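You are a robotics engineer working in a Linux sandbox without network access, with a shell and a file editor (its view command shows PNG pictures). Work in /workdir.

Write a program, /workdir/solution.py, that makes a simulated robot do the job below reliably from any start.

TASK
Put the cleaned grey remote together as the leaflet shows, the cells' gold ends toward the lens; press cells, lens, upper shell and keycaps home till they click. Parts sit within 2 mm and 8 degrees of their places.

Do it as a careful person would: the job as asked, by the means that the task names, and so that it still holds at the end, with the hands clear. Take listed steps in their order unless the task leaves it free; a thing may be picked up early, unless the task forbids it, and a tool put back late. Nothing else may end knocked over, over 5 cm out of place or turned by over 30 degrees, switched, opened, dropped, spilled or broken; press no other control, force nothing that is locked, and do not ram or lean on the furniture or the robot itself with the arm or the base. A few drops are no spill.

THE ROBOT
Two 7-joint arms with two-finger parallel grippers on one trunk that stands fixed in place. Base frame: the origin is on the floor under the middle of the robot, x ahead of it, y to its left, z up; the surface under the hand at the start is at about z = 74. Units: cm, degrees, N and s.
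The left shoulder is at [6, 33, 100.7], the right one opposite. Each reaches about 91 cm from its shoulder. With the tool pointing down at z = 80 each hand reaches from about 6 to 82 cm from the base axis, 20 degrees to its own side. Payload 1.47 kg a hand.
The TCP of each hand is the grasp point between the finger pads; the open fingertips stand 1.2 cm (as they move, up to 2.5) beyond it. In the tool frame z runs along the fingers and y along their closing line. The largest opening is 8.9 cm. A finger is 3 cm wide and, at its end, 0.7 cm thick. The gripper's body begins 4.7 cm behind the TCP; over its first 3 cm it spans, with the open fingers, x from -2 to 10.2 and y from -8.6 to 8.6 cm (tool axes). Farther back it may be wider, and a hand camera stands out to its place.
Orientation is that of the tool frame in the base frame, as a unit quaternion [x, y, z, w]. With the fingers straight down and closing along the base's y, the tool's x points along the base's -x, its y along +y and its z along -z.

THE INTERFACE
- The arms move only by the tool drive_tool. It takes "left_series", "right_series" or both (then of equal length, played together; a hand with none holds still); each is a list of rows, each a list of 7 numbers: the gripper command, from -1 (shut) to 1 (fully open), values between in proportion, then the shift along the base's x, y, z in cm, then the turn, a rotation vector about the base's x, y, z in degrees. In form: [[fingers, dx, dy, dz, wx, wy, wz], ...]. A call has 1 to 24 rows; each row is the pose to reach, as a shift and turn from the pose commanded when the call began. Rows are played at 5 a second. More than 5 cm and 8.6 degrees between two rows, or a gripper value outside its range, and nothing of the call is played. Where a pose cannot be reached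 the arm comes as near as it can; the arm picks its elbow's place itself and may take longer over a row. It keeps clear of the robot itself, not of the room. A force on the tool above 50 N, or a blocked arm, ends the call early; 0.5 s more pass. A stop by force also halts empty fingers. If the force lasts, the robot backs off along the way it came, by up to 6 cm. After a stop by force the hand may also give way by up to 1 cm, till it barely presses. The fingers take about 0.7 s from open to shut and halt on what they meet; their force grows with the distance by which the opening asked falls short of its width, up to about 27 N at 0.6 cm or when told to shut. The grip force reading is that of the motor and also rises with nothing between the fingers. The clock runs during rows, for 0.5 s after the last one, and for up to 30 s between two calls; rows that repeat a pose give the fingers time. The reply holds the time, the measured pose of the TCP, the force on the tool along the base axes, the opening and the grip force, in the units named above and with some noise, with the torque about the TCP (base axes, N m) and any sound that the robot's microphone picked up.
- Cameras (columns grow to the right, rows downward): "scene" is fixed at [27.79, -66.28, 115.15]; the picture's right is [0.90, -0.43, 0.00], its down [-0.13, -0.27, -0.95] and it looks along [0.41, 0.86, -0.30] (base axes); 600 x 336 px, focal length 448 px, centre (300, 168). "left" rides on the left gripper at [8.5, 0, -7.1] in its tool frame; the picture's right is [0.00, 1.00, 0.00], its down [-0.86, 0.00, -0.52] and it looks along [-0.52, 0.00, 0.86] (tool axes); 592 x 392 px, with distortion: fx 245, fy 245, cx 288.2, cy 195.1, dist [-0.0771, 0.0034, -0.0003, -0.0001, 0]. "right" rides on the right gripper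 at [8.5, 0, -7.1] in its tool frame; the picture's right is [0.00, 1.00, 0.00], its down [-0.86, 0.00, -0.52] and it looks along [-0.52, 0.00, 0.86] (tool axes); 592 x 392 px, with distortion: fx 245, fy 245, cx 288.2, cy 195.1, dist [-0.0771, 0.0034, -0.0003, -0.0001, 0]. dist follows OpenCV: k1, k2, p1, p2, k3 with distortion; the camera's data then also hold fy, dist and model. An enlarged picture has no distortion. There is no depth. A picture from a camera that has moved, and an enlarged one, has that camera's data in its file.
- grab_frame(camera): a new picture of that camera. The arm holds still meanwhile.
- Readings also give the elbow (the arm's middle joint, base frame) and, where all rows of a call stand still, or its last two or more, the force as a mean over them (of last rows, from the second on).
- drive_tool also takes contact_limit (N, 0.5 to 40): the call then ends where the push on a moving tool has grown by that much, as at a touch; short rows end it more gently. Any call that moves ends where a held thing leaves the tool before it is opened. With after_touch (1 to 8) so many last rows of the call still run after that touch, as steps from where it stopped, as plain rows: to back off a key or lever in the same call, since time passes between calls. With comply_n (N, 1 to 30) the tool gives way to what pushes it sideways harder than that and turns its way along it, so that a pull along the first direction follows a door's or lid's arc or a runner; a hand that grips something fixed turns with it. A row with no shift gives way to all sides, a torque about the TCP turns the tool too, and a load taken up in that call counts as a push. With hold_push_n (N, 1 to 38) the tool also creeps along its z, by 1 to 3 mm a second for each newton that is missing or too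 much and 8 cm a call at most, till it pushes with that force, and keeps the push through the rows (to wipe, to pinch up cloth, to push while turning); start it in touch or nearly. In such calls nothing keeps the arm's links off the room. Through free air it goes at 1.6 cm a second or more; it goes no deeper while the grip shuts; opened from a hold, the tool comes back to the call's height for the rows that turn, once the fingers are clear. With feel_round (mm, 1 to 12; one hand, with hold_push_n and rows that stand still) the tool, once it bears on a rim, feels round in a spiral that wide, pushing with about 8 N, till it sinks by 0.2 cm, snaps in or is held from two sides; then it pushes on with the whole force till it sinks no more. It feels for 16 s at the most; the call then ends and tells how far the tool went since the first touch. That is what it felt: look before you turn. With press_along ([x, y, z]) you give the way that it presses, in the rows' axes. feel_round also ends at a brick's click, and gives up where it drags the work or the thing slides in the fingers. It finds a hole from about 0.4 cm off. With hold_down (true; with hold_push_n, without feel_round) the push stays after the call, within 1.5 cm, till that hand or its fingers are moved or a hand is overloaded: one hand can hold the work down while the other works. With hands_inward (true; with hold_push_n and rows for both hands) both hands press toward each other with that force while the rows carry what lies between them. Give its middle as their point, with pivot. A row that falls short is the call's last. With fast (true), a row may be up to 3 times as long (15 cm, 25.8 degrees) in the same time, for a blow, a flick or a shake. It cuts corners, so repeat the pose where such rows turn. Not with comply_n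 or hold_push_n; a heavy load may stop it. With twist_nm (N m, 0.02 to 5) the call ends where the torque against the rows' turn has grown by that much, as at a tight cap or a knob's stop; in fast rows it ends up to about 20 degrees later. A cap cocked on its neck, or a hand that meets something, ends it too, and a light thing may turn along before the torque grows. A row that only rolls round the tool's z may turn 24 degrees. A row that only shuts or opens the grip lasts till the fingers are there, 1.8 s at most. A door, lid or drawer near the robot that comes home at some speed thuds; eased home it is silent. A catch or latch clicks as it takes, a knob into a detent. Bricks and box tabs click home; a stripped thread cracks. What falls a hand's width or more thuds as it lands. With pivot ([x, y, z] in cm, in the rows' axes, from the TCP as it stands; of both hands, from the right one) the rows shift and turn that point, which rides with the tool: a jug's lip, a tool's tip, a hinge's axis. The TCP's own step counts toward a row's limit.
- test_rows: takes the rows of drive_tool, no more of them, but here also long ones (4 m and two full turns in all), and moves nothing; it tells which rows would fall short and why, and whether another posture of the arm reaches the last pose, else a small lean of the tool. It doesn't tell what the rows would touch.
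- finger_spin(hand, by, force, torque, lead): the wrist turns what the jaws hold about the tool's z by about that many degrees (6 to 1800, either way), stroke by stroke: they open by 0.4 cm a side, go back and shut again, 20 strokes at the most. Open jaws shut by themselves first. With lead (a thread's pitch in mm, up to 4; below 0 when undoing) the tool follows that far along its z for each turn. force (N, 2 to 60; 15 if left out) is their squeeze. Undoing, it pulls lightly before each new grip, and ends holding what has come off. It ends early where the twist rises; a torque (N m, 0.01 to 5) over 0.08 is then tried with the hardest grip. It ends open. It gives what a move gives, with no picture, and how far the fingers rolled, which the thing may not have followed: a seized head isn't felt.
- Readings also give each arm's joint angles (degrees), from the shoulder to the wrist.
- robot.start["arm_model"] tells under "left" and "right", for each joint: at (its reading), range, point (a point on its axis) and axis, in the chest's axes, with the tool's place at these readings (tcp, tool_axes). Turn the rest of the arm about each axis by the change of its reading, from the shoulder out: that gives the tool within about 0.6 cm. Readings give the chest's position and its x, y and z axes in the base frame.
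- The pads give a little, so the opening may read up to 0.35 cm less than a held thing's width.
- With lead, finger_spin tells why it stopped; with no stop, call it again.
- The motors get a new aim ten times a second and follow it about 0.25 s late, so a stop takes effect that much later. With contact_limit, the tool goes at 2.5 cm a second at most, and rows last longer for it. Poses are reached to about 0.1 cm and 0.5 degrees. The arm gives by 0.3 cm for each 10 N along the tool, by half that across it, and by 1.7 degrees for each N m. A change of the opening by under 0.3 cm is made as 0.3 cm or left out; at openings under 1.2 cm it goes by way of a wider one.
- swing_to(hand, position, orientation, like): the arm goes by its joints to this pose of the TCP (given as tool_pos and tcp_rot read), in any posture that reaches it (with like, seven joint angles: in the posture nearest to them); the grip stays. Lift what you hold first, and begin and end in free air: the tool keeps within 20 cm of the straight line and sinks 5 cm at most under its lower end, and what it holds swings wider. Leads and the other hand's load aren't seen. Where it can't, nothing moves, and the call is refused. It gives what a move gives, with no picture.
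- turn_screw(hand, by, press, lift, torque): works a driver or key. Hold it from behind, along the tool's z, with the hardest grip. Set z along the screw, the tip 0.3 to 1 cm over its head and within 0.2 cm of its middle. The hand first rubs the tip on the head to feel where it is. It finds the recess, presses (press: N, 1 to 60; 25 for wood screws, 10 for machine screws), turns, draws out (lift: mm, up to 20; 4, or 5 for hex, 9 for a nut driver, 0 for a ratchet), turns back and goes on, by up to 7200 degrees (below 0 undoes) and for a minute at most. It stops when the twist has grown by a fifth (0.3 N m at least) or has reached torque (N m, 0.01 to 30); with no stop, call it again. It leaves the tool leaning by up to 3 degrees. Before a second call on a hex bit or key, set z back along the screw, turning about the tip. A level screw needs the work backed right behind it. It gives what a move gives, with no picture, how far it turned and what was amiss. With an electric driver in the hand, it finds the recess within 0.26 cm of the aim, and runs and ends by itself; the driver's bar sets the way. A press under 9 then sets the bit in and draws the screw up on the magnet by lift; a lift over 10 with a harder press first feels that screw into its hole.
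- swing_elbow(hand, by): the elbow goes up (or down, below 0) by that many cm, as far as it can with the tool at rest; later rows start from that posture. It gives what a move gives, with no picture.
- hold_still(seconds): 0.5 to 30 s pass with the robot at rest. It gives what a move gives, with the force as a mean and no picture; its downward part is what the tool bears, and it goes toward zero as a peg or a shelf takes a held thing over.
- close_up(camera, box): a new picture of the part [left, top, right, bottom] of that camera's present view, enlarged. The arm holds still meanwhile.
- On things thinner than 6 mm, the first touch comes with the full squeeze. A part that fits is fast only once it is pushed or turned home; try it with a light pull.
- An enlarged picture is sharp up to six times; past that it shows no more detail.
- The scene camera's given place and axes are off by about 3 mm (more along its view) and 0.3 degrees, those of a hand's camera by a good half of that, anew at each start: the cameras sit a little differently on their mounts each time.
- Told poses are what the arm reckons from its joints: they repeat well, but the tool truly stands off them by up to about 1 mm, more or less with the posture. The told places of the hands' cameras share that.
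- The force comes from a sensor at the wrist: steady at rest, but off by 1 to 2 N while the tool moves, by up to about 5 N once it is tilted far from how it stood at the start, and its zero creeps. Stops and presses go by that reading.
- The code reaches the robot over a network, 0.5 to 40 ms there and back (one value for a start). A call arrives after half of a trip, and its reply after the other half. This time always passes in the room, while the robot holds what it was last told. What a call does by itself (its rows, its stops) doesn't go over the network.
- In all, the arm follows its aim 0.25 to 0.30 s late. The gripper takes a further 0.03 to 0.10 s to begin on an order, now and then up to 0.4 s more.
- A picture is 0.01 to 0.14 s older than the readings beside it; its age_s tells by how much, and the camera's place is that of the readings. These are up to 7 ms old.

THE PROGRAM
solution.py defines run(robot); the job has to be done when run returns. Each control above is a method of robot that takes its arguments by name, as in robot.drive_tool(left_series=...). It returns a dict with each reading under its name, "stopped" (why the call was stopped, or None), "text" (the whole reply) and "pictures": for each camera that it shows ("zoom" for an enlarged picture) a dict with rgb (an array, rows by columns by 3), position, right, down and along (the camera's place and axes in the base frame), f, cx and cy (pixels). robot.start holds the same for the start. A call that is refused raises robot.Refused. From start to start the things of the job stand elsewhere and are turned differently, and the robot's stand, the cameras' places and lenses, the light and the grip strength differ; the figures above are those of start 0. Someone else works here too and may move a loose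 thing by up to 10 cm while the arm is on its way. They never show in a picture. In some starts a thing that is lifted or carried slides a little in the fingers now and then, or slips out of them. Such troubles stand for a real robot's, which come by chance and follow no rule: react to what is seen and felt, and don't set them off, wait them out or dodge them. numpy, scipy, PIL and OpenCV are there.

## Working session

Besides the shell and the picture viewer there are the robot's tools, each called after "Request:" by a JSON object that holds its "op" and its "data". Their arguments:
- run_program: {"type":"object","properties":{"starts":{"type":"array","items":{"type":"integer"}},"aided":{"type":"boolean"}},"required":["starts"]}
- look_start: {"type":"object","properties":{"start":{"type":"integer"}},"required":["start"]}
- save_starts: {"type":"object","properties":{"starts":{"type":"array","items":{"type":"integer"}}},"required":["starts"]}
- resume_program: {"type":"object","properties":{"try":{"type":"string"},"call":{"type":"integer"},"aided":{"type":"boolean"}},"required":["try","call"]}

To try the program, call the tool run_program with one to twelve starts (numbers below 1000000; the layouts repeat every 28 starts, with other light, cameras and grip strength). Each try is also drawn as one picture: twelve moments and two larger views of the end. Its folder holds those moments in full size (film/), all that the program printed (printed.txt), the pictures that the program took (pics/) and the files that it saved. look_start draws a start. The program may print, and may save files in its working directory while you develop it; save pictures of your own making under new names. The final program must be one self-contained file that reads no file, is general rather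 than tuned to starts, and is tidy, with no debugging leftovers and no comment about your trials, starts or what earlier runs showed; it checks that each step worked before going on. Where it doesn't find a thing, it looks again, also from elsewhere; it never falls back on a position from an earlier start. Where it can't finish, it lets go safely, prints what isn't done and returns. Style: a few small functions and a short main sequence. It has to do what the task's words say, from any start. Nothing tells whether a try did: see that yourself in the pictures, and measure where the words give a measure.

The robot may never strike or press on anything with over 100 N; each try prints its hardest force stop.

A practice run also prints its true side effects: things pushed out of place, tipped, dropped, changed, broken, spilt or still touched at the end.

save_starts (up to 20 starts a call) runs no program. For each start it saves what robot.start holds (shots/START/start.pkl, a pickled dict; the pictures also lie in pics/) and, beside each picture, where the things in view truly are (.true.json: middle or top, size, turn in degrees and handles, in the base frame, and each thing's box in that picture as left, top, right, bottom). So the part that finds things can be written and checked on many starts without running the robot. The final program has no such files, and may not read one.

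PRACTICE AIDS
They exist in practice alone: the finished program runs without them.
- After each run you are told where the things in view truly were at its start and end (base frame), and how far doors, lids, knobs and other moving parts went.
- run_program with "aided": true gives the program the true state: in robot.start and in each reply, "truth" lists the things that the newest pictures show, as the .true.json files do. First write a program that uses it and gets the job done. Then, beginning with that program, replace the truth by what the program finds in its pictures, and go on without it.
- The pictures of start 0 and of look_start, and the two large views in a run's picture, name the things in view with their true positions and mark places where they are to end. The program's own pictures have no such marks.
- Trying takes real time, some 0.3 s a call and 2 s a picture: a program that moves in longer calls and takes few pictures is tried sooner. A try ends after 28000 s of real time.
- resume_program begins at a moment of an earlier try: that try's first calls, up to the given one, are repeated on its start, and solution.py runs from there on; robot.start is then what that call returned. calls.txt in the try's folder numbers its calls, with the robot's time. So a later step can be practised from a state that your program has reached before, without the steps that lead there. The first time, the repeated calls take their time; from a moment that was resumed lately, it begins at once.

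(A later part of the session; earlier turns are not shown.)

View /tmp/a.png

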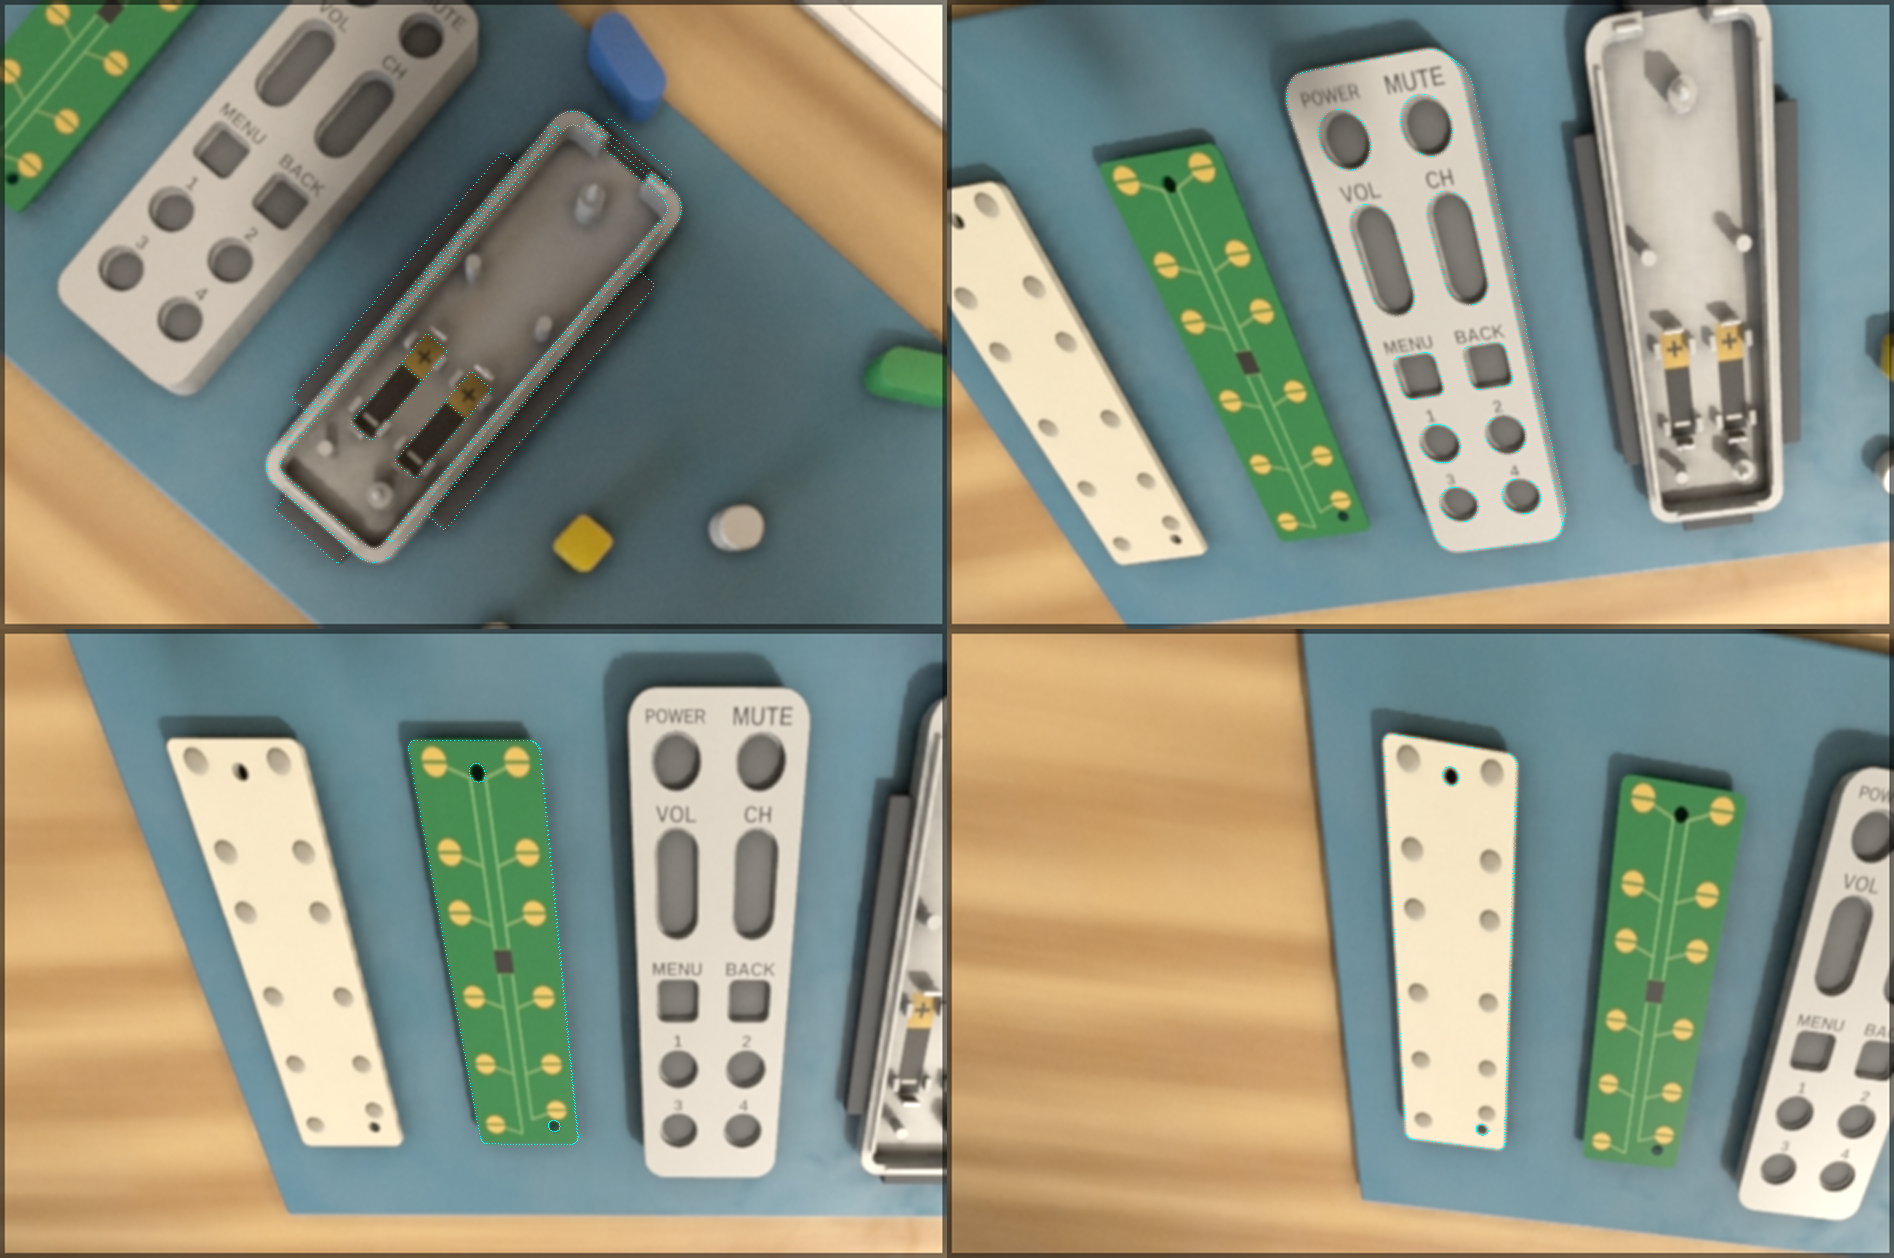

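```bash
cd /workdir; wc -l src/*.py; cat src/1_geom.py src/2_arm.py
```

```text
   86 src/1_geom.py
  168 src/2_arm.py
   80 src/3_parts.py
  241 src/4_see.py
  185 src/5_plan.py
  760 total
"""Puts the remote together: cells, lens, board, key mat, upper shell, keycaps.

Lengths are in cm and angles in degrees. A pose is a 4x4 matrix in the base frame.
"""
from collections import namedtuple
from copy import copy
from itertools import product

import cv2
import numpy as np
from numpy.linalg import inv, norm
from scipy.linalg import block_diag
from scipy.spatial import ConvexHull
from scipy.spatial.transform import Rotation

X, Y, Z = np.eye(3)
TABLE, MAT = 74.0, 74.9                 # heights of the table and of the work mat on it


class Trouble(Exception):
    """A step that did not work out."""


class Slip(Trouble):
    """The fingers lost their part."""


# ---------------------------------------------------------------- geometry

def pose(place=(0, 0, 0), rot=np.eye(3)):
    place, rot = np.asarray(place, float), np.asarray(rot)
    out = np.zeros(np.broadcast_shapes(place.shape[:-1], rot.shape[:-2]) + (4, 4))
    out[..., :3, :3], out[..., :3, 3], out[..., 3, 3] = rot, place, 1
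    return out


def spin(axis, degrees):
    """Pose, or poses, turned about a unit axis."""
    a = np.radians(degrees)[..., None, None]
    k = np.cross(np.eye(3), axis)
    return pose(rot=np.eye(3) + np.sin(a) * k + (1 - np.cos(a)) * (k @ k))


def moved(frames, steps):
    """Poses after small steps: a shift in cm and a turn about their own middle in radians."""
    return pose(frames[..., :3, 3] + steps[..., :3], Rotation.from_rotvec(steps[..., 3:]).as_matrix() @ frames[..., :3, :3])


def between(a, b):
    """The step that leads from pose a to pose b."""
    return np.r_[b[:3, 3] - a[:3, 3], Rotation.from_matrix(b[:3, :3] @ a[:3, :3].T).as_rotvec()]


def put(frame, points):
    """Points of a frame (or of many) in its parent's axes."""
    return np.asarray(points) @ np.swapaxes(frame[..., :3, :3], -1, -2) + frame[..., None, :3, 3]


def unit(v):
    return v / (norm(v, axis=-1, keepdims=True) + 1e-12)


def angle(a, b):
    return np.degrees(np.arccos(np.clip((unit(a) * unit(b)).sum(-1), -1, 1)))


def lattice(*axes):
    return np.array(list(product(*axes)), float)


def ring(length, width, radius, z, centre=(0, 0)):
    """Level rectangle with round corners, counter-clockwise."""
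    a = np.radians(np.linspace(0, 90, 9) + np.arange(0, 360, 90)[:, None])
    corner = np.array([[1, 1], [-1, 1], [-1, -1], [1, -1]]) * [length / 2 - radius, width / 2 - radius]
    xy = corner[:, None] + radius * np.stack([np.cos(a), np.sin(a)], -1) + centre
    return np.c_[xy.reshape(-1, 2), np.full(36, z)]


def disc(diameter, z, centre=(0, 0)):
    return ring(diameter, diameter, diameter / 2, z, centre)


def fill(image, points, value):
    """Paints the convex hull of the points, given in pixels."""
    hull = cv2.convexHull(np.round(np.clip(points, -1e5, 1e5) * 16).astype(np.int32))
    cv2.fillConvexPoly(image, hull, value, cv2.LINE_8, 4)


# ---------------------------------------------------------------- arms and hands

SHOULDER = {'left': np.array([6, 33, 100.7]), 'right': np.array([6, -33, 100.7])}
MIRROR = {'left': np.array([-1, 1, -1, 1, -1, 1, -1]), 'right': np.ones(7)}
UPPER_ARM, FOREARM, WRIST = np.array([[5.25, 0, 29.3], [-7.75, 0, 34.25], [-7.6, 0, 24.68]])
JOINT_LOW = np.array([-175, -116, -175, 23, -175, -95, -175])
JOINT_HIGH = np.array([175, 118, 175, 181, 175, 178, 175])
DOWN = spin(X, 180)                     # fingers down, camera on the far side
CAMERA = np.array([8.5, 0, -7.1])       # in the tool frame, as is BODY
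BODY = np.vstack([
    lattice([-2, 2], [-8.6, 0, 8.6], [-4.7]), lattice([-1.5, 1.5], [-6.5, 6.5], [-2]),
    lattice([-3.8, 3.8], [-5.3, 5.3], [-10, -15, -22]), lattice([-5.6], [-2.5, 2.5], [-8.3, -12.3]),
    lattice([7, 10.3], [-2.3, 2.3], [-5.5]), lattice([12.6], [-2.3, 2.3], [-8, -11])])
WIDE = 8.88


def tip(opening):
    """How far the fingertips stand beyond the TCP."""
    return np.sqrt(5.5 ** 2 - ((opening - 1.8) / 2) ** 2) - 3


def finger_blocks(opening):
    """Corners of the convex pieces of both fingers: pads, plates, ribs and links."""
    y, z = opening / 2, tip(opening)
    pad = lattice([-1.4, 1.4], [y, y + 0.2], [z - 3.7, z - 0.1])
    plate = lattice([-1.5, 1.5], [y + 0.2, y + 0.7], [z - 3.8, z])
    rib = lattice([-0.75, 0.75], [y + 0.7, y + 1.4], [z - 3.8, z - 1])
    link = np.r_[lattice([-1.6, 1.6], [y, y + 2.3], [z - 3.4]), lattice([-2, 2], [0.7 * y, y + 5], [-4.7])]
    return [block * [1, s, 1] for block in (pad, plate, rib, link) for s in (1, -1)]


def finger_points(width, slack):
    """Points on the fingers' lower side as they shut on a width from `slack` farther out each."""
    y, z = width / 2, tip(width)
    edge = [(x, z) for x in np.linspace(0.09, 1.35, 8)] + [(1.46, z - 0.04)]
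    edge += [(1.5, z - h) for h in (0.2, 0.5, 0.9, 1.3, 1.8, 2.5, 3.8)]
    points = [(x, y + t, h) for x, h in edge for t in np.linspace(0.12, 0.7 + slack, 4)]
    points += list(product((0, 0.38, 0.75), y + slack + np.array([0.9, 1.15, 1.38]), [z - 1]))
    points += list(product([1.6], [y + 0.3, y + 2.3], [z - 3.5]))
    return np.vstack([np.array(points) * [a, b, 1] for a in (1, -1) for b in (1, -1)])


def finger_edges(view, frame):
    """The outline of the pads and fingertips as the hand's camera sees it."""
    lines = [(-1.4, 0, -0.3), (-1.4, 0, -1.8)], [(-1.2, 0, -0.1), (1.2, 0, -0.1)], [(1.46, 0.27, -0.04), (1.46, 0.62, -0.04)]
    lines = (np.array(lines) + [0, view.opening / 2, tip(view.opening)])
    start, end = np.r_[lines, lines * [1, -1, 1]].transpose(1, 0, 2)
    return np.linspace(start, end, 25).reshape(-1, 3), np.tile(unit(end - start), (25, 1))


def tool_at(side, joints):
    """Tool poses for rows of joint angles."""
    q = (joints * MIRROR[side]).T
    elbow = pose(SHOULDER[side]) @ spin(Z, q[0]) @ spin(Y, q[1]) @ spin(Z, q[2]) @ pose(UPPER_ARM)
    wrist = elbow @ spin(Y, q[3]) @ pose(FOREARM) @ spin(Z, q[4]) @ spin(Y, q[5])
    return wrist @ pose(WRIST) @ spin(Z, q[6] + 180)


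def postures(side, tools):
    """The most natural joint angles for each tool pose, and their strain (inf: out of reach)."""
    def direction(v):
        return np.degrees(np.arctan2(v[..., 0], v[..., 2]))

    flange = tools[:, None] @ spin(Z, 180)
    t = np.einsum('nji,nj->ni', flange[:, 0, :3, :3], tools[:, :3, 3] - SHOULDER[side])[:, None]
    q5 = np.array([0, -20, 20, -45, 45.]) + np.zeros((len(tools), 1))
    arm = np.zeros(q5.shape + (3,))
    a, b = norm(UPPER_ARM), norm(FOREARM)
    for _ in range(5):
        y = -np.sin(np.radians(q5)) * arm[..., 0]
        square = t[..., 0] ** 2 + t[..., 1] ** 2 - y ** 2
        x = -np.sqrt(np.maximum(square, 0))
        span = np.stack([x, y, t[..., 2] + 0 * x], -1) - WRIST
        bend = np.degrees(np.arccos(np.clip(((span ** 2).sum(-1) - a * a - b * b) / (2 * a * b), -1, 1)))
        q4 = direction(UPPER_ARM) - direction(FOREARM) + bend
        arm = spin(Y, -q4)[..., :3, :3] @ UPPER_ARM + FOREARM
    q7 = np.degrees(np.arctan2(y, x) - np.arctan2(t[..., 1], t[..., 0]))
    q6 = np.degrees(np.arctan2(np.cos(np.radians(q5)) * arm[..., 0], arm[..., 2])) - direction(span)
    r = flange @ spin(Z, -q7) @ spin(Y, -q6) @ spin(Z, -q5) @ spin(Y, -q4)
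    lean = np.where(r[..., 2, 0] > 0, -1, 1)
    q1, q2, q3 = np.degrees([np.arctan2(lean * r[..., 1, 2], lean * r[..., 0, 2]),
                             lean * np.arccos(np.clip(r[..., 2, 2], -1, 1)),
                             np.arctan2(lean * r[..., 2, 1], -lean * r[..., 2, 0])])
    q = (np.stack([q1, q2, q3, q4, q5, q6, q7], -1) * MIRROR[side] + 180) % 360 - 180
    room = np.minimum(q - JOINT_LOW, JOINT_HIGH - q).min(-1)
    wrist = tools[:, None, 2, 3] - (flange @ spin(Z, -q7))[..., 2, :3] @ WRIST
    strain = (abs(q3) + abs(q5)) / 60 + abs(q[..., 6]) / 300 + np.maximum(0, 35 - room) / 12
    strain += np.maximum(0, 12 - abs(q[..., 5])) / 12
    strain[(room < 14) | (square < 1) | (abs(q3) > 70) | (wrist < TABLE + 7)] = np.inf
    best = np.arange(len(q)), strain.argmin(1)
    return q[best], strain[best]


def heading(side, point):
    """Direction from a shoulder to a point, seen from above."""
    d = point - SHOULDER[side]
    return np.degrees(np.arctan2(d[..., 1], d[..., 0]))


class Arm:
    def __init__(self, robot, side):
        self.robot, self.side = robot, side
        self.mount = np.zeros(3)        # how far the camera sits from its told place, in the tool frame
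        self.gain = np.full(3, 1 / 220, np.float32)
        self.load = None                # the move whose part is in the fingers
        self.clicked = False
        self.read(robot.start)
        self.command = min(1.0, self.opening / WIDE * 2 - 1)

    def read(self, reply):
        side = self.side
        self.tool = pose(reply[side + '_tool_pos'], Rotation.from_quat(reply[side + '_tcp_rot']).as_matrix())
        self.joints = np.array(reply[side + '_joint angles'])
        self.force = np.array(reply[side + '_contact_force'])
        self.opening = reply[side + '_opening']
        self.stopped = reply.get('stopped')
        self.clicked |= any(word in str(reply.get('heard')) for word in ('snap', 'click'))
        if self.load and self.opening < self.load.width - 0.45:
            self.load = None
            raise Slip('it slipped out of the fingers')

    def shift(self, by, turn=(0, 0, 0), step=3.0, rest=0, **options):
        """A straight move from the commanded pose."""
        n = int(np.clip(np.ceil(max(norm(by) / step, norm(turn) / 7)), 1, 24 - rest))
        rows = [[self.command, *(np.r_[by, turn] * min(k / n, 1)).tolist()] for k in range(1, n + rest + 1)]
        self.read(self.robot.drive_tool(**{self.side + '_series': rows}, **options))

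    def line(self, goal, **options):
        """A straight move that makes up the way from the measured pose to the goal."""
        step = between(self.tool, goal)
        self.shift(step[:3], np.degrees(step[3:]), **options)

    def settle(self, goal, within=0.05):
        """Goes to a pose in free air, and again while friction in the joints leaves the hand beside it."""
        for _ in range(4):
            self.line(goal, step=1.5)
            if norm((self.tool - goal)[:2, 3]) < within:
                return

    def grip(self, opening):
        command = float(np.clip(opening / WIDE * 2 - 1, -1, 1))
        if command != self.command:
            self.command = command
            self.shift([0, 0, 0], rest=1)

    def swing(self, goal, joints):
        for _ in range(3):
            self.read(self.robot.swing_to(
                hand=self.side, position=goal[:3, 3].tolist(), like=joints.tolist(),
                orientation=Rotation.from_matrix(goal[:3, :3]).as_quat().tolist()))
            if norm(self.tool[:3, 3] - goal[:3, 3]) < 0.5:
                return
        raise Trouble(f'the {self.side} arm is held up')

    def snap(self, point, span):
        """A close-up of a point that takes in `span` cm above and below it."""
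        x, y, z = put(inv(self.tool), [point])[0] - CAMERA
        depth = -0.517 * x + 0.856 * z
        uv = np.array([y, -0.856 * x - 0.517 * z]) / depth
        lens = self.robot.start['pictures'][self.side]
        size = np.array(lens['rgb'].shape[1::-1])
        half = size / 2 * np.clip(2 * lens['f'] * span / depth * np.sqrt(1 + uv @ uv) / size[1], 1 / 6, 0.97)
        middle = [lens['cx'], lens['cy']] + lens['f'] * uv * (1 + lens.get('dist', [0])[0] * uv @ uv)
        middle = np.clip(middle, half + 0.1, size - half - 0.1)
        reply = self.robot.close_up(camera=self.side, box=[*(middle - half).tolist(), *(middle + half).tolist()])
        return View(reply['pictures']['zoom'], self)
```

```bash
cd /workdir; cat src/3_parts.py src/4_see.py
```

```text
# ---------------------------------------------------------------- the parts

class Shape:
    """A convex body about its middle, with x along it and z up.

    `foot` and `top` are the inset and the height of its bevels, `turns` counts the ways round
    that it fits, and `marks` are further outlines that show from above.
    """

    def __init__(self, size, radius=0, foot=(0, 0), top=(0, 0), turns=1, marks=(), solid=True):
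        self.size, self.radius, self.bevel = np.array(size, float), radius, foot[0]
        self.turns = spin(Z, np.arange(turns) * 360 / turns)
        self.round, self.big = turns > 4, max(size) > 10
        length, width, height = size
        levels = (foot[0], -height / 2), (0, foot[1] - height / 2), (0, height / 2 - top[1]), (top[0], height / 2)
        points = np.vstack([ring(length - 2 * b, width - 2 * b, max(radius - b, 0), z) for b, z in levels])
        self.points = np.unique(points.round(6), axis=0)
        hull = ConvexHull(self.points)
        normal = hull.equations[:, :3]
        lines = [(*self.points[np.delete(hull.simplices[i], k)], normal[i], normal[j])
                 for (i, k), j in np.ndenumerate(hull.neighbors)
                 if solid and i < j and angle(normal[i], normal[j]) > 1]
        lines += [(a, b, Z, Z) for loop in marks for a, b in zip(loop, np.roll(loop, 1, 0)) if norm(a - b) > 1e-4]
        step, rows = 0.04 + length / 150, []
        for a, b, left, right in lines:
            n = int(np.ceil(norm(b - a) / step))
            rows += [(a + (b - a) * (k + 0.5) / n, (b - a) / n / step, left, right) for k in range(n)]
        self.stations = np.array(rows)
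        self.crease = abs(angle(self.stations[:, 2], self.stations[:, 3]) - 12) > 11.5

    def edges(self, view, frame):
        """Points on the lines that a view shows, and the lines' directions there."""
        point, along, left, right = self.stations.transpose(1, 0, 2)
        sight = put(inv(frame), [view.eye]) - point
        a, b = (sight * left).sum(1) > 0, (sight * right).sum(1) > 0
        shown = (a != b) | (a & self.crease)
        return point[shown], along[shown]


PINS = (6.6, 0), (-6.6, -1.2)
POCKETS = {6.9: (1.68, 1.68, 0.84), 3.2: (3.68, 1.59, 0.79), -0.9: (1.69, 1.69, 0.35),
           -3.7: (1.68, 1.68, 0.84), -6.5: (1.68, 1.68, 0.84)}

CELL = Shape((1.05, 1.05, 4.38), 0.525, turns=24)
LENS = Shape((1.99, 0.8, 0.89), foot=(0.08, 0.09), turns=2)
ROUND = Shape((1.6, 1.6, 1.3), 0.8, (0.11, 0.1), (0.08, 0.08), turns=24)
SQUARE = Shape((1.57, 1.57, 1.32), 0.25, (0.07, 0.1), turns=4)
LONG = Shape((3.57, 1.47, 1.34), 0.735, (0.07, 0.12), turns=2)
BOARD = Shape((15, 4.4, 0.2), 0.3, marks=[disc(0.54, 0.1, c) for c in PINS])
KEY_MAT = Shape((15, 4.4, 0.3), 0.3, marks=[disc(0.54, 0.15, c) for c in PINS])
UPPER = Shape((17.6, 5.8, 1.5), 0.9, marks=[ring(*POCKETS[x], 0.75, (x, y)) for x in POCKETS for y in (1.4, -1.4)])
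WORK_MAT = Shape((62, 24, MAT - TABLE))

# The lower shell in its jig. Its frame has the origin on the work mat and x toward the lens.
SIDES = 1, -1
JIG = [ring(12, 0.8, 0, 0.7, (0, 3.35 * s)) for s in SIDES] + [ring(0.7, 3.1, 0, 0.7, (9.2 * s, 0)) for s in SIDES]
RIBS = [ring(15.2, 0.18, 0, 1.5, (0, 2.53 * s)) for s in SIDES] + [ring(0.2, 0.8, 0, 1.5, (8.45, 1.5 * s)) for s in SIDES]
LABELS = [ring(length, 1.04, 0, 0.3, (x, 1.1 * s)) for length, x in ((1.48, -1.54), (2.97, -3.765)) for s in SIDES]
RIM = [ring(17.6, 5.8, 0.9, 1.2), ring(16.6, 4.8, 0.4, 1.2)]
LOWER = Shape((17.6, 5.8, 2.4), 0.9, marks=JIG + RIBS + LABELS + RIM, solid=False)
LOWER_BLOCKS = JIG + RIBS + [ring(17.6, 5.8, 0.9, 0.3), ring(0.5, 5.8, 0, 1.2, (-8.55, 0))]
LOWER_BLOCKS += [ring(17.4, 0.5, 0, 1.2, (0, 2.65 * s)) for s in SIDES]
LOWER_BLOCKS += [ring(0.5, 1.8, 0, 1.2, (8.55, 1.95 * s)) for s in SIDES]
LOWER_BLOCKS += [disc(size, top, c) for c in PINS for size, top in ((1.0, 1.5), (0.5, 2.1))]
LOWER_BLOCKS += [disc(0.6, 1.5, c) for c in ((2, 1.7), (2, -1.7), (-6.6, 1.4))]
LOWER_BLOCKS += [ring(0.6, 0.25, 0, 0.75, (x, 1.1 * s + 0.68 * t)) for x in (-4.6, -1.4) for s in SIDES for t in SIDES]

# The leaflet's steps. `seat` is in the lower shell's frame; `drop` is how far above it a part may be let go.
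Part = namedtuple('Part', 'name shape colour seat drop clicks')
STEPS = [Part('cell', CELL, 'gold', pose([-3, 1.08 * s, 0.825]) @ spin(Y, 90), 0.35, True) for s in SIDES]
STEPS += [Part('lens', LENS, 'red', pose([8.44, 0, 0.75]) @ spin(Z, 90), 0.78, True),
          Part('circuit board', BOARD, 'green', pose([0, 0, 1.6]), 0.25, False),
          Part('key mat', KEY_MAT, 'white', pose([0, 0, 1.85]), 0.1, False),
          Part('upper shell', UPPER, 'white', pose([0, 0, 1.95]), 0, True)]
STEPS += [Part(colour + ' keycap', shape, colour, pose([x, y, 2.95]), 0, True) for colour, shape, x, y in (
    ('black', ROUND, 6.9, -1.4), ('red', ROUND, 6.9, 1.4), ('green', LONG, 3.2, -1.4), ('blue', LONG, 3.2, 1.4),
    ('yellow', SQUARE, -0.9, -1.4), ('orange', SQUARE, -0.9, 1.4), ('white', ROUND, -3.7, 1.4),
    ('white', ROUND, -3.7, -1.4), ('white', ROUND, -6.5, 1.4), ('white', ROUND, -6.5, -1.4))]


# ---------------------------------------------------------------- seeing

# Bounds on a pixel's share of red, its share of green, green less blue, and its brightness (the mat's: 1).
COLOURS = {
    'teal': ((0.0, 0.33), (0.325, 0.40), (-0.07, 0.07), (0.1, 9)),
    'wood': ((0.445, 0.58), (0.295, 0.35), (0.08, 0.19), (0.5, 9)),
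    'blue': ((0.0, 0.36), (0.2, 0.36), (-1, -0.075), (0.1, 9)),
    'green': ((0.0, 0.42), (0.41, 1), (0.08, 1), (0.1, 9)),
    'red': ((0.40, 1), (0.0, 0.29), (-1, 0.12), (0.1, 9)),
    'orange': ((0.58, 1), (0.22, 0.315), (0.16, 1), (0.3, 9)),
    'yellow': ((0.44, 1), (0.368, 0.5), (0.24, 1), (0.3, 9)),
    'gold': ((0.44, 0.62), (0.325, 0.368), (0.185, 0.32), (0.4, 9)),
    'white': ((0.345, 0.445), (0.31, 0.355), (0, 0.115), (0.75, 9)),
    'black': ((0.335, 0.49), (0.29, 0.37), (-0.03, 0.14), (0, 0.78))}
TEAL = np.array([0.275, 0.356, 0.369])
COMPASS = disc(2, 0)[:, :2].reshape(4, 9, 2)[:, :8].reshape(-1, 2).astype(np.float32)
RANDOM = np.random.default_rng(0)


class View:
    """An enlarged picture from a hand's camera."""

    def __init__(self, picture, arm):
        self.arm, self.tool, self.opening = arm, arm.tool, arm.opening
        self.told = np.array(picture['position'])
        self.axes = np.array([picture['right'], picture['down'], picture['along']]).T
        self.f, self.centre = picture['f'], np.array([picture['cx'], picture['cy']])
        self.rgb = cv2.GaussianBlur(picture['rgb'].astype(np.float32), (0, 0), 0.7)
        self.grain = 0.3 + np.median(norm(self.rgb[2:] - self.rgb[:-2], axis=2))
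        self.clear = np.zeros(self.rgb.shape[:2], np.uint8)
        self.clear[3:-3, 3:-3] = 1

    @property
    def eye(self):
        return self.told + self.tool[:3, :3] @ self.arm.mount

    def project(self, points):
        q = (points - self.eye) @ self.axes
        return q[..., :2] / np.maximum(q[..., 2:], 0.5) * self.f + self.centre

    def ray(self, uv):
        return unit(np.insert((np.array(uv, float) - self.centre) / self.f, 2, 1, -1) @ self.axes.T)

    def on_level(self, uv, z):
        ray = self.ray(uv)
        return self.eye + ray * (z - self.eye[2]) / np.minimum(ray[..., 2:], -0.1)

    def from_hand(self):
        """The same view in the tool's frame."""
        view, back = copy(self), inv(self.tool)
        view.told, view.axes, view.tool = put(back, [self.told])[0], back[:3, :3] @ self.axes, np.eye(4)
        return view

    def shifted(self, pixels):
        view = copy(self)
        view.centre = self.centre + pixels
        return view

    def without(self, blocks=()):
        """The same view with what the fingers and these convex bodies hide left out."""
        view, cover = copy(self), np.zeros_like(self.clear)
        for block in [*blocks, *(put(self.tool, b) for b in finger_blocks(self.opening))]:
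            fill(cover, self.project(block), 1)
        view.clear = self.clear & (1 - cv2.dilate(cover, np.ones((7, 7))))
        return view

    def mask(self, colour):
        rgb = cv2.GaussianBlur(self.rgb, (0, 0), 0.8) * self.arm.gain + 1e-3
        bright = rgb.sum(2)
        r, g, b = rgb.transpose(2, 0, 1) / bright
        within = [(low < v) & (v < high) for v, (low, high) in zip((r, g, g - b, bright), COLOURS[colour])]
        return np.all(within, 0) & (self.clear > 0)


def find_edges(view, points, along, reach):
    """Looks across projected lines: their pixels and normals, the way to the nearest edge, and its strength."""
    uv = view.project(points)
    tangent = unit(view.project(points + 0.01 * along) - uv)
    normal = tangent[:, ::-1] * [1, -1]
    s = np.arange(-reach - 1.5, reach + 1.6, 0.5)
    line = uv[:, None] + s[:, None] * normal[:, None]
    profile = sum(cv2.remap(view.rgb, (line + t * tangent[:, None]).astype(np.float32), None, cv2.INTER_LINEAR,
                            borderMode=cv2.BORDER_REPLICATE) for t in np.arange(-4.5, 5, 1.5)) / 7
    slope, s = norm(profile[:, 4:] - profile[:, :-4], axis=2) / view.grain, s[3:-3]
    before, here, after = slope[:, :-2], slope[:, 1:-1], slope[:, 2:]
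    merit = np.where((here >= before) & (here > after), here ** 2 / (here ** 2 + 9), 0) * np.exp(-1.5 * (s / reach) ** 2)
    best = np.arange(len(uv)), merit.argmax(1)
    shift = 0.25 * (before - after)[best] / np.minimum((before - 2 * here + after)[best], -1e-6)
    strength = np.where(merit[best] > 0, 1 - 1 / (1 + (here[best] / 1.5) ** 4), 0)
    return uv, normal, s[best[1]] + np.clip(shift, -0.5, 0.5), strength


def match(view, edges, frame, reach):
    """Per point of a model's lines: how a step of the frame and a shift of the picture move it across
    its line, the way to the edge (pixels), that edge's strength, and the length that the point stands for."""
    points, along = edges(view, frame)
    points, along = put(frame, points), along @ frame[:3, :3].T
    pixel = np.clip(view.project(points), 0, np.array(view.clear.shape[::-1]) - 1).astype(int)
    shown = view.clear[pixel[:, 1], pixel[:, 0]] > 0
    if not shown.any():
        return np.zeros((0, 11))
    points, along = points[shown], along[shown]
    uv, normal, offset, strength = find_edges(view, points, along, reach)
    gradient = np.stack([((view.project(points + 0.001 * a) - uv) * normal).sum(1) / 0.001 for a in (X, Y, Z)], 1)
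    length = norm(np.cross(along, unit(points - view.eye)), axis=1)
    return np.c_[gradient, np.cross(points - frame[:3, 3], gradient), normal, offset, strength, length]


Fit = namedtuple('Fit', 'pose share evidence shifts')


def fit(views, edges, guess, spread, reaches=(0.25,), start=None):
    """Draws a model's lines onto the edges in the views, from up to `reach` cm away.

    `spread` tells how far the pose is likely to be from the guess (three shifts, three turns).
    Several views may each be a little out of place, as the arms are.
    """
    frame, n = guess if start is None else start, len(views)
    scales = np.array([view.f / norm(view.eye - frame[:3, 3]) for view in views])
    prior = np.r_[spread[:3], np.radians(spread[3:]), np.repeat(scales * (0.05 if n > 1 else 1e-4), 2)] ** -2.0
    shifts = np.zeros((n, 2))
    for reach in np.outer(reaches, [1, 1, 0.7, 0.5, 0.3, 0.15, 0, 0]).ravel():
        pixels = np.maximum(3, np.round(reach * scales))
        found = [match(view.shifted(s), edges, frame, r) for view, s, r in zip(views, shifts, pixels)]
        offset, strength, length = np.vstack(found)[:, 8:].T
        gradient = np.c_[np.vstack(found)[:, :6], block_diag(*[f[:, 6:8] for f in found])]
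        soft, step = np.repeat(pixels, [len(f) for f in found]) / 3, np.zeros(6 + 2 * n)
        for k in (2, 1.3, 1):
            weight = 0.2 * strength * length / (1 + ((offset - gradient @ step) / (k * soft)) ** 2) ** 2
            step = np.linalg.solve(gradient.T * weight @ gradient + np.diag(prior), gradient.T @ (weight * offset)
                                   + prior * np.r_[between(frame, guess), -shifts.ravel()])
        frame, shifts = moved(frame, step[:6]), shifts + step[6:].reshape(n, 2)
    seen = strength * np.exp(-((offset - gradient @ step) / 1.2) ** 2)
    return Fit(frame, seen @ length / (length.sum() + 10), (seen - 0.3) @ length, shifts)


def overlap(view, sums, points, frames):
    """Sums a picture over the outline of a convex body in many poses; `sums` run along its rows."""
    uv = view.project(put(frames, points)).astype(np.float32)
    corner = np.take_along_axis(uv, (COMPASS @ uv.transpose(0, 2, 1)).argmax(2)[..., None], 1)
    side = np.roll(corner, -1, 1) - corner
    top, height = corner[..., 1].min(1), np.ptp(corner[..., 1], axis=1)
    y = top[:, None] + height[:, None] * np.linspace(0.025, 0.975, 20, dtype=np.float32)
    down, up = side[..., 1] > 0.01, side[..., 1] < -0.01
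    x = corner[..., :1] + (y[:, None] - corner[..., 1:]) * (side[..., 0] / np.where(down | up, side[..., 1], 1))[..., None]
    ends = np.where(down[..., None], x, 1e4).min(1), np.where(up[..., None], x, -1e4).max(1)
    right, left = (cv2.remap(sums, e, y, cv2.INTER_LINEAR, borderMode=cv2.BORDER_REPLICATE) for e in ends)
    return (right - left).mean(1) * height


def evolve(score, frames, spread):
    """Breeds the best-scoring pose from a crowd of them."""
    for size in np.geomspace(1, 0.07, 12):
        frames = np.repeat(frames[np.argsort(-score(frames))[:15]], 10, 0)
        steps = RANDOM.normal(size=(len(frames), 6)) * size * spread
        steps *= RANDOM.random(steps.shape) < 0.6
        steps[::10] = 0
        frames = moved(frames, steps)
    values = score(frames)
    return frames[values.argmax()], values.max()


def patches(view, colour, z):
    """Outline and area of each patch of a colour, as seen on the level z."""
    mask = cv2.morphologyEx(view.mask(colour).astype(np.uint8), cv2.MORPH_OPEN, np.ones((5, 5)))
    for contour in cv2.findContours(mask, cv2.RETR_CCOMP, cv2.CHAIN_APPROX_NONE)[0]:
        if cv2.contourArea(contour, True) < 0:
            outline = view.on_level(contour[:, 0], z)
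            yield outline, cv2.contourArea(outline[:, :2].astype(np.float32))


def rectangle(points, z):
    """Pose of the smallest rectangle round some points, with x along it."""
    centre, (a, b), turn = cv2.minAreaRect(points[:, :2].astype(np.float32))
    return pose([*centre, z]) @ spin(Z, turn + 90 * (b > a))


def regions(views):
    """The work mat's outline, and outline, area and share of green of every big thing."""
    corner, step = np.array([35, -50]), 0.15
    y, x = np.mgrid[:730, :440] * step
    ground = np.dstack([x + corner[0], y + corner[1], 0 * x + MAT + 0.3])
    seen = np.zeros((4,) + x.shape, np.uint8)
    for view in views:
        uv = view.project(ground).astype(np.float32)
        for layer, mask in zip(seen, (view.clear, view.mask('teal'), view.mask('wood'), view.mask('green'))):
            layer |= cv2.remap(mask.astype(np.uint8), uv, None, cv2.INTER_NEAREST)
    shown, teal, wood, green = seen
    solid = cv2.morphologyEx(shown & (1 - (teal | wood)), cv2.MORPH_OPEN, np.ones((3, 3)))
    for contour in cv2.findContours(solid, cv2.RETR_EXTERNAL, cv2.CHAIN_APPROX_SIMPLE)[0]:
        cv2.drawContours(solid, [contour], 0, 1, -1)
    solid = cv2.morphologyEx(solid, cv2.MORPH_OPEN, cv2.getStructuringElement(cv2.MORPH_ELLIPSE, (17, 17)))
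    count, labels = cv2.connectedComponents(solid)
    teal = cv2.morphologyEx(teal, cv2.MORPH_OPEN, np.ones((19, 19)))
    big = [labels == k for k in range(1, count)]
    return ground[teal > 0], [(ground[b], b.sum() * step ** 2, green[b].mean()) for b in big]


def middle(views, colour, near):
    """Where the lines of sight through the nearest patch of a colour meet."""
    a, b = np.diag([1e-4, 1e-4, 0.01]), np.array([1e-4, 1e-4, 0.01]) * near
    for view in views:
        centres = [outline.mean(0) for outline, area in patches(view, colour, near[2]) if 0.25 < area < 15]
        if centres:
            ray = unit(min(centres, key=lambda c: norm(c - near)) - view.eye)
            a, b = a + np.eye(3) - np.outer(ray, ray), b + view.eye - ray * (ray @ view.eye)
    return np.linalg.solve(a, b)


def colour_score(shape, colour, views, near):
    """A function that tells how well poses of a part cover its colours in the views, in square cm."""
    paint = [(colour, shape.points)]
    if shape is CELL:
        paint = [('gold', np.maximum(shape.points, [-9, -9, 0.75])), ('black', np.minimum(shape.points, [9, 9, 0.75]))]
    layers = [(view, np.cumsum(view.mask(c) - 0.3 * view.clear, 1, np.float32), points,
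               (norm(view.eye - near) / view.f) ** 2 / len(views)) for view in views for c, points in paint]
    return lambda frames: sum(scale * overlap(view, sums, points, frames) for view, sums, points, scale in layers)


def locate(shape, colour, views, near):
    """Fits for the ways that a small part may lie, the likeliest first."""
    centre, score = middle(views, colour, near), colour_score(shape, colour, views, near)
    found = []
    for attitude, flat in product((np.eye(4), spin(X, 90), spin(Y, 90)), (True, False)):
        spread = np.array([0.2, 0.2, 0.2, 0 if flat else 0.3, 0 if flat else 0.3, 0.2])
        frames = pose(centre) @ spin(Z, RANDOM.uniform(0, 360, 200)) @ attitude @ pose([0, 0, -1.5 * (shape is CELL)])
        found.append((*evolve(score, moved(frames, RANDOM.normal(size=(200, 6)) * spread), spread), flat))
    best, fits = max(value for _, value, _ in found), []
    for frame, value, flat in found:
        for roll in {CELL: [0], LENS: [0, 90, 180, 270]}.get(shape, [0, 180]) * bool(value >= best - 0.25 * abs(best)):
            guess, spread = frame @ spin(X, roll), [0.2, 0.2, 0.2, 8, 8, 8]
            if flat:
                bottom = put(guess, shape.points)[:, 2].min()
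                level = TABLE if bottom < (TABLE + MAT) / 2 else MAT
                guess, spread = pose([0, 0, level - bottom]) @ guess, [0.2, 0.2, 0.01, 0.02, 0.02, 8]
            result = fit(views, shape.edges, guess, spread, (0.25, 0.1))
            worth = result.evidence * (1 if flat else 0.87) + 15 * len(views) * (score(result.pose[None])[0] - best)
            fits.append(result._replace(evidence=worth))
    return sorted(fits, key=lambda f: -f.evidence)
```

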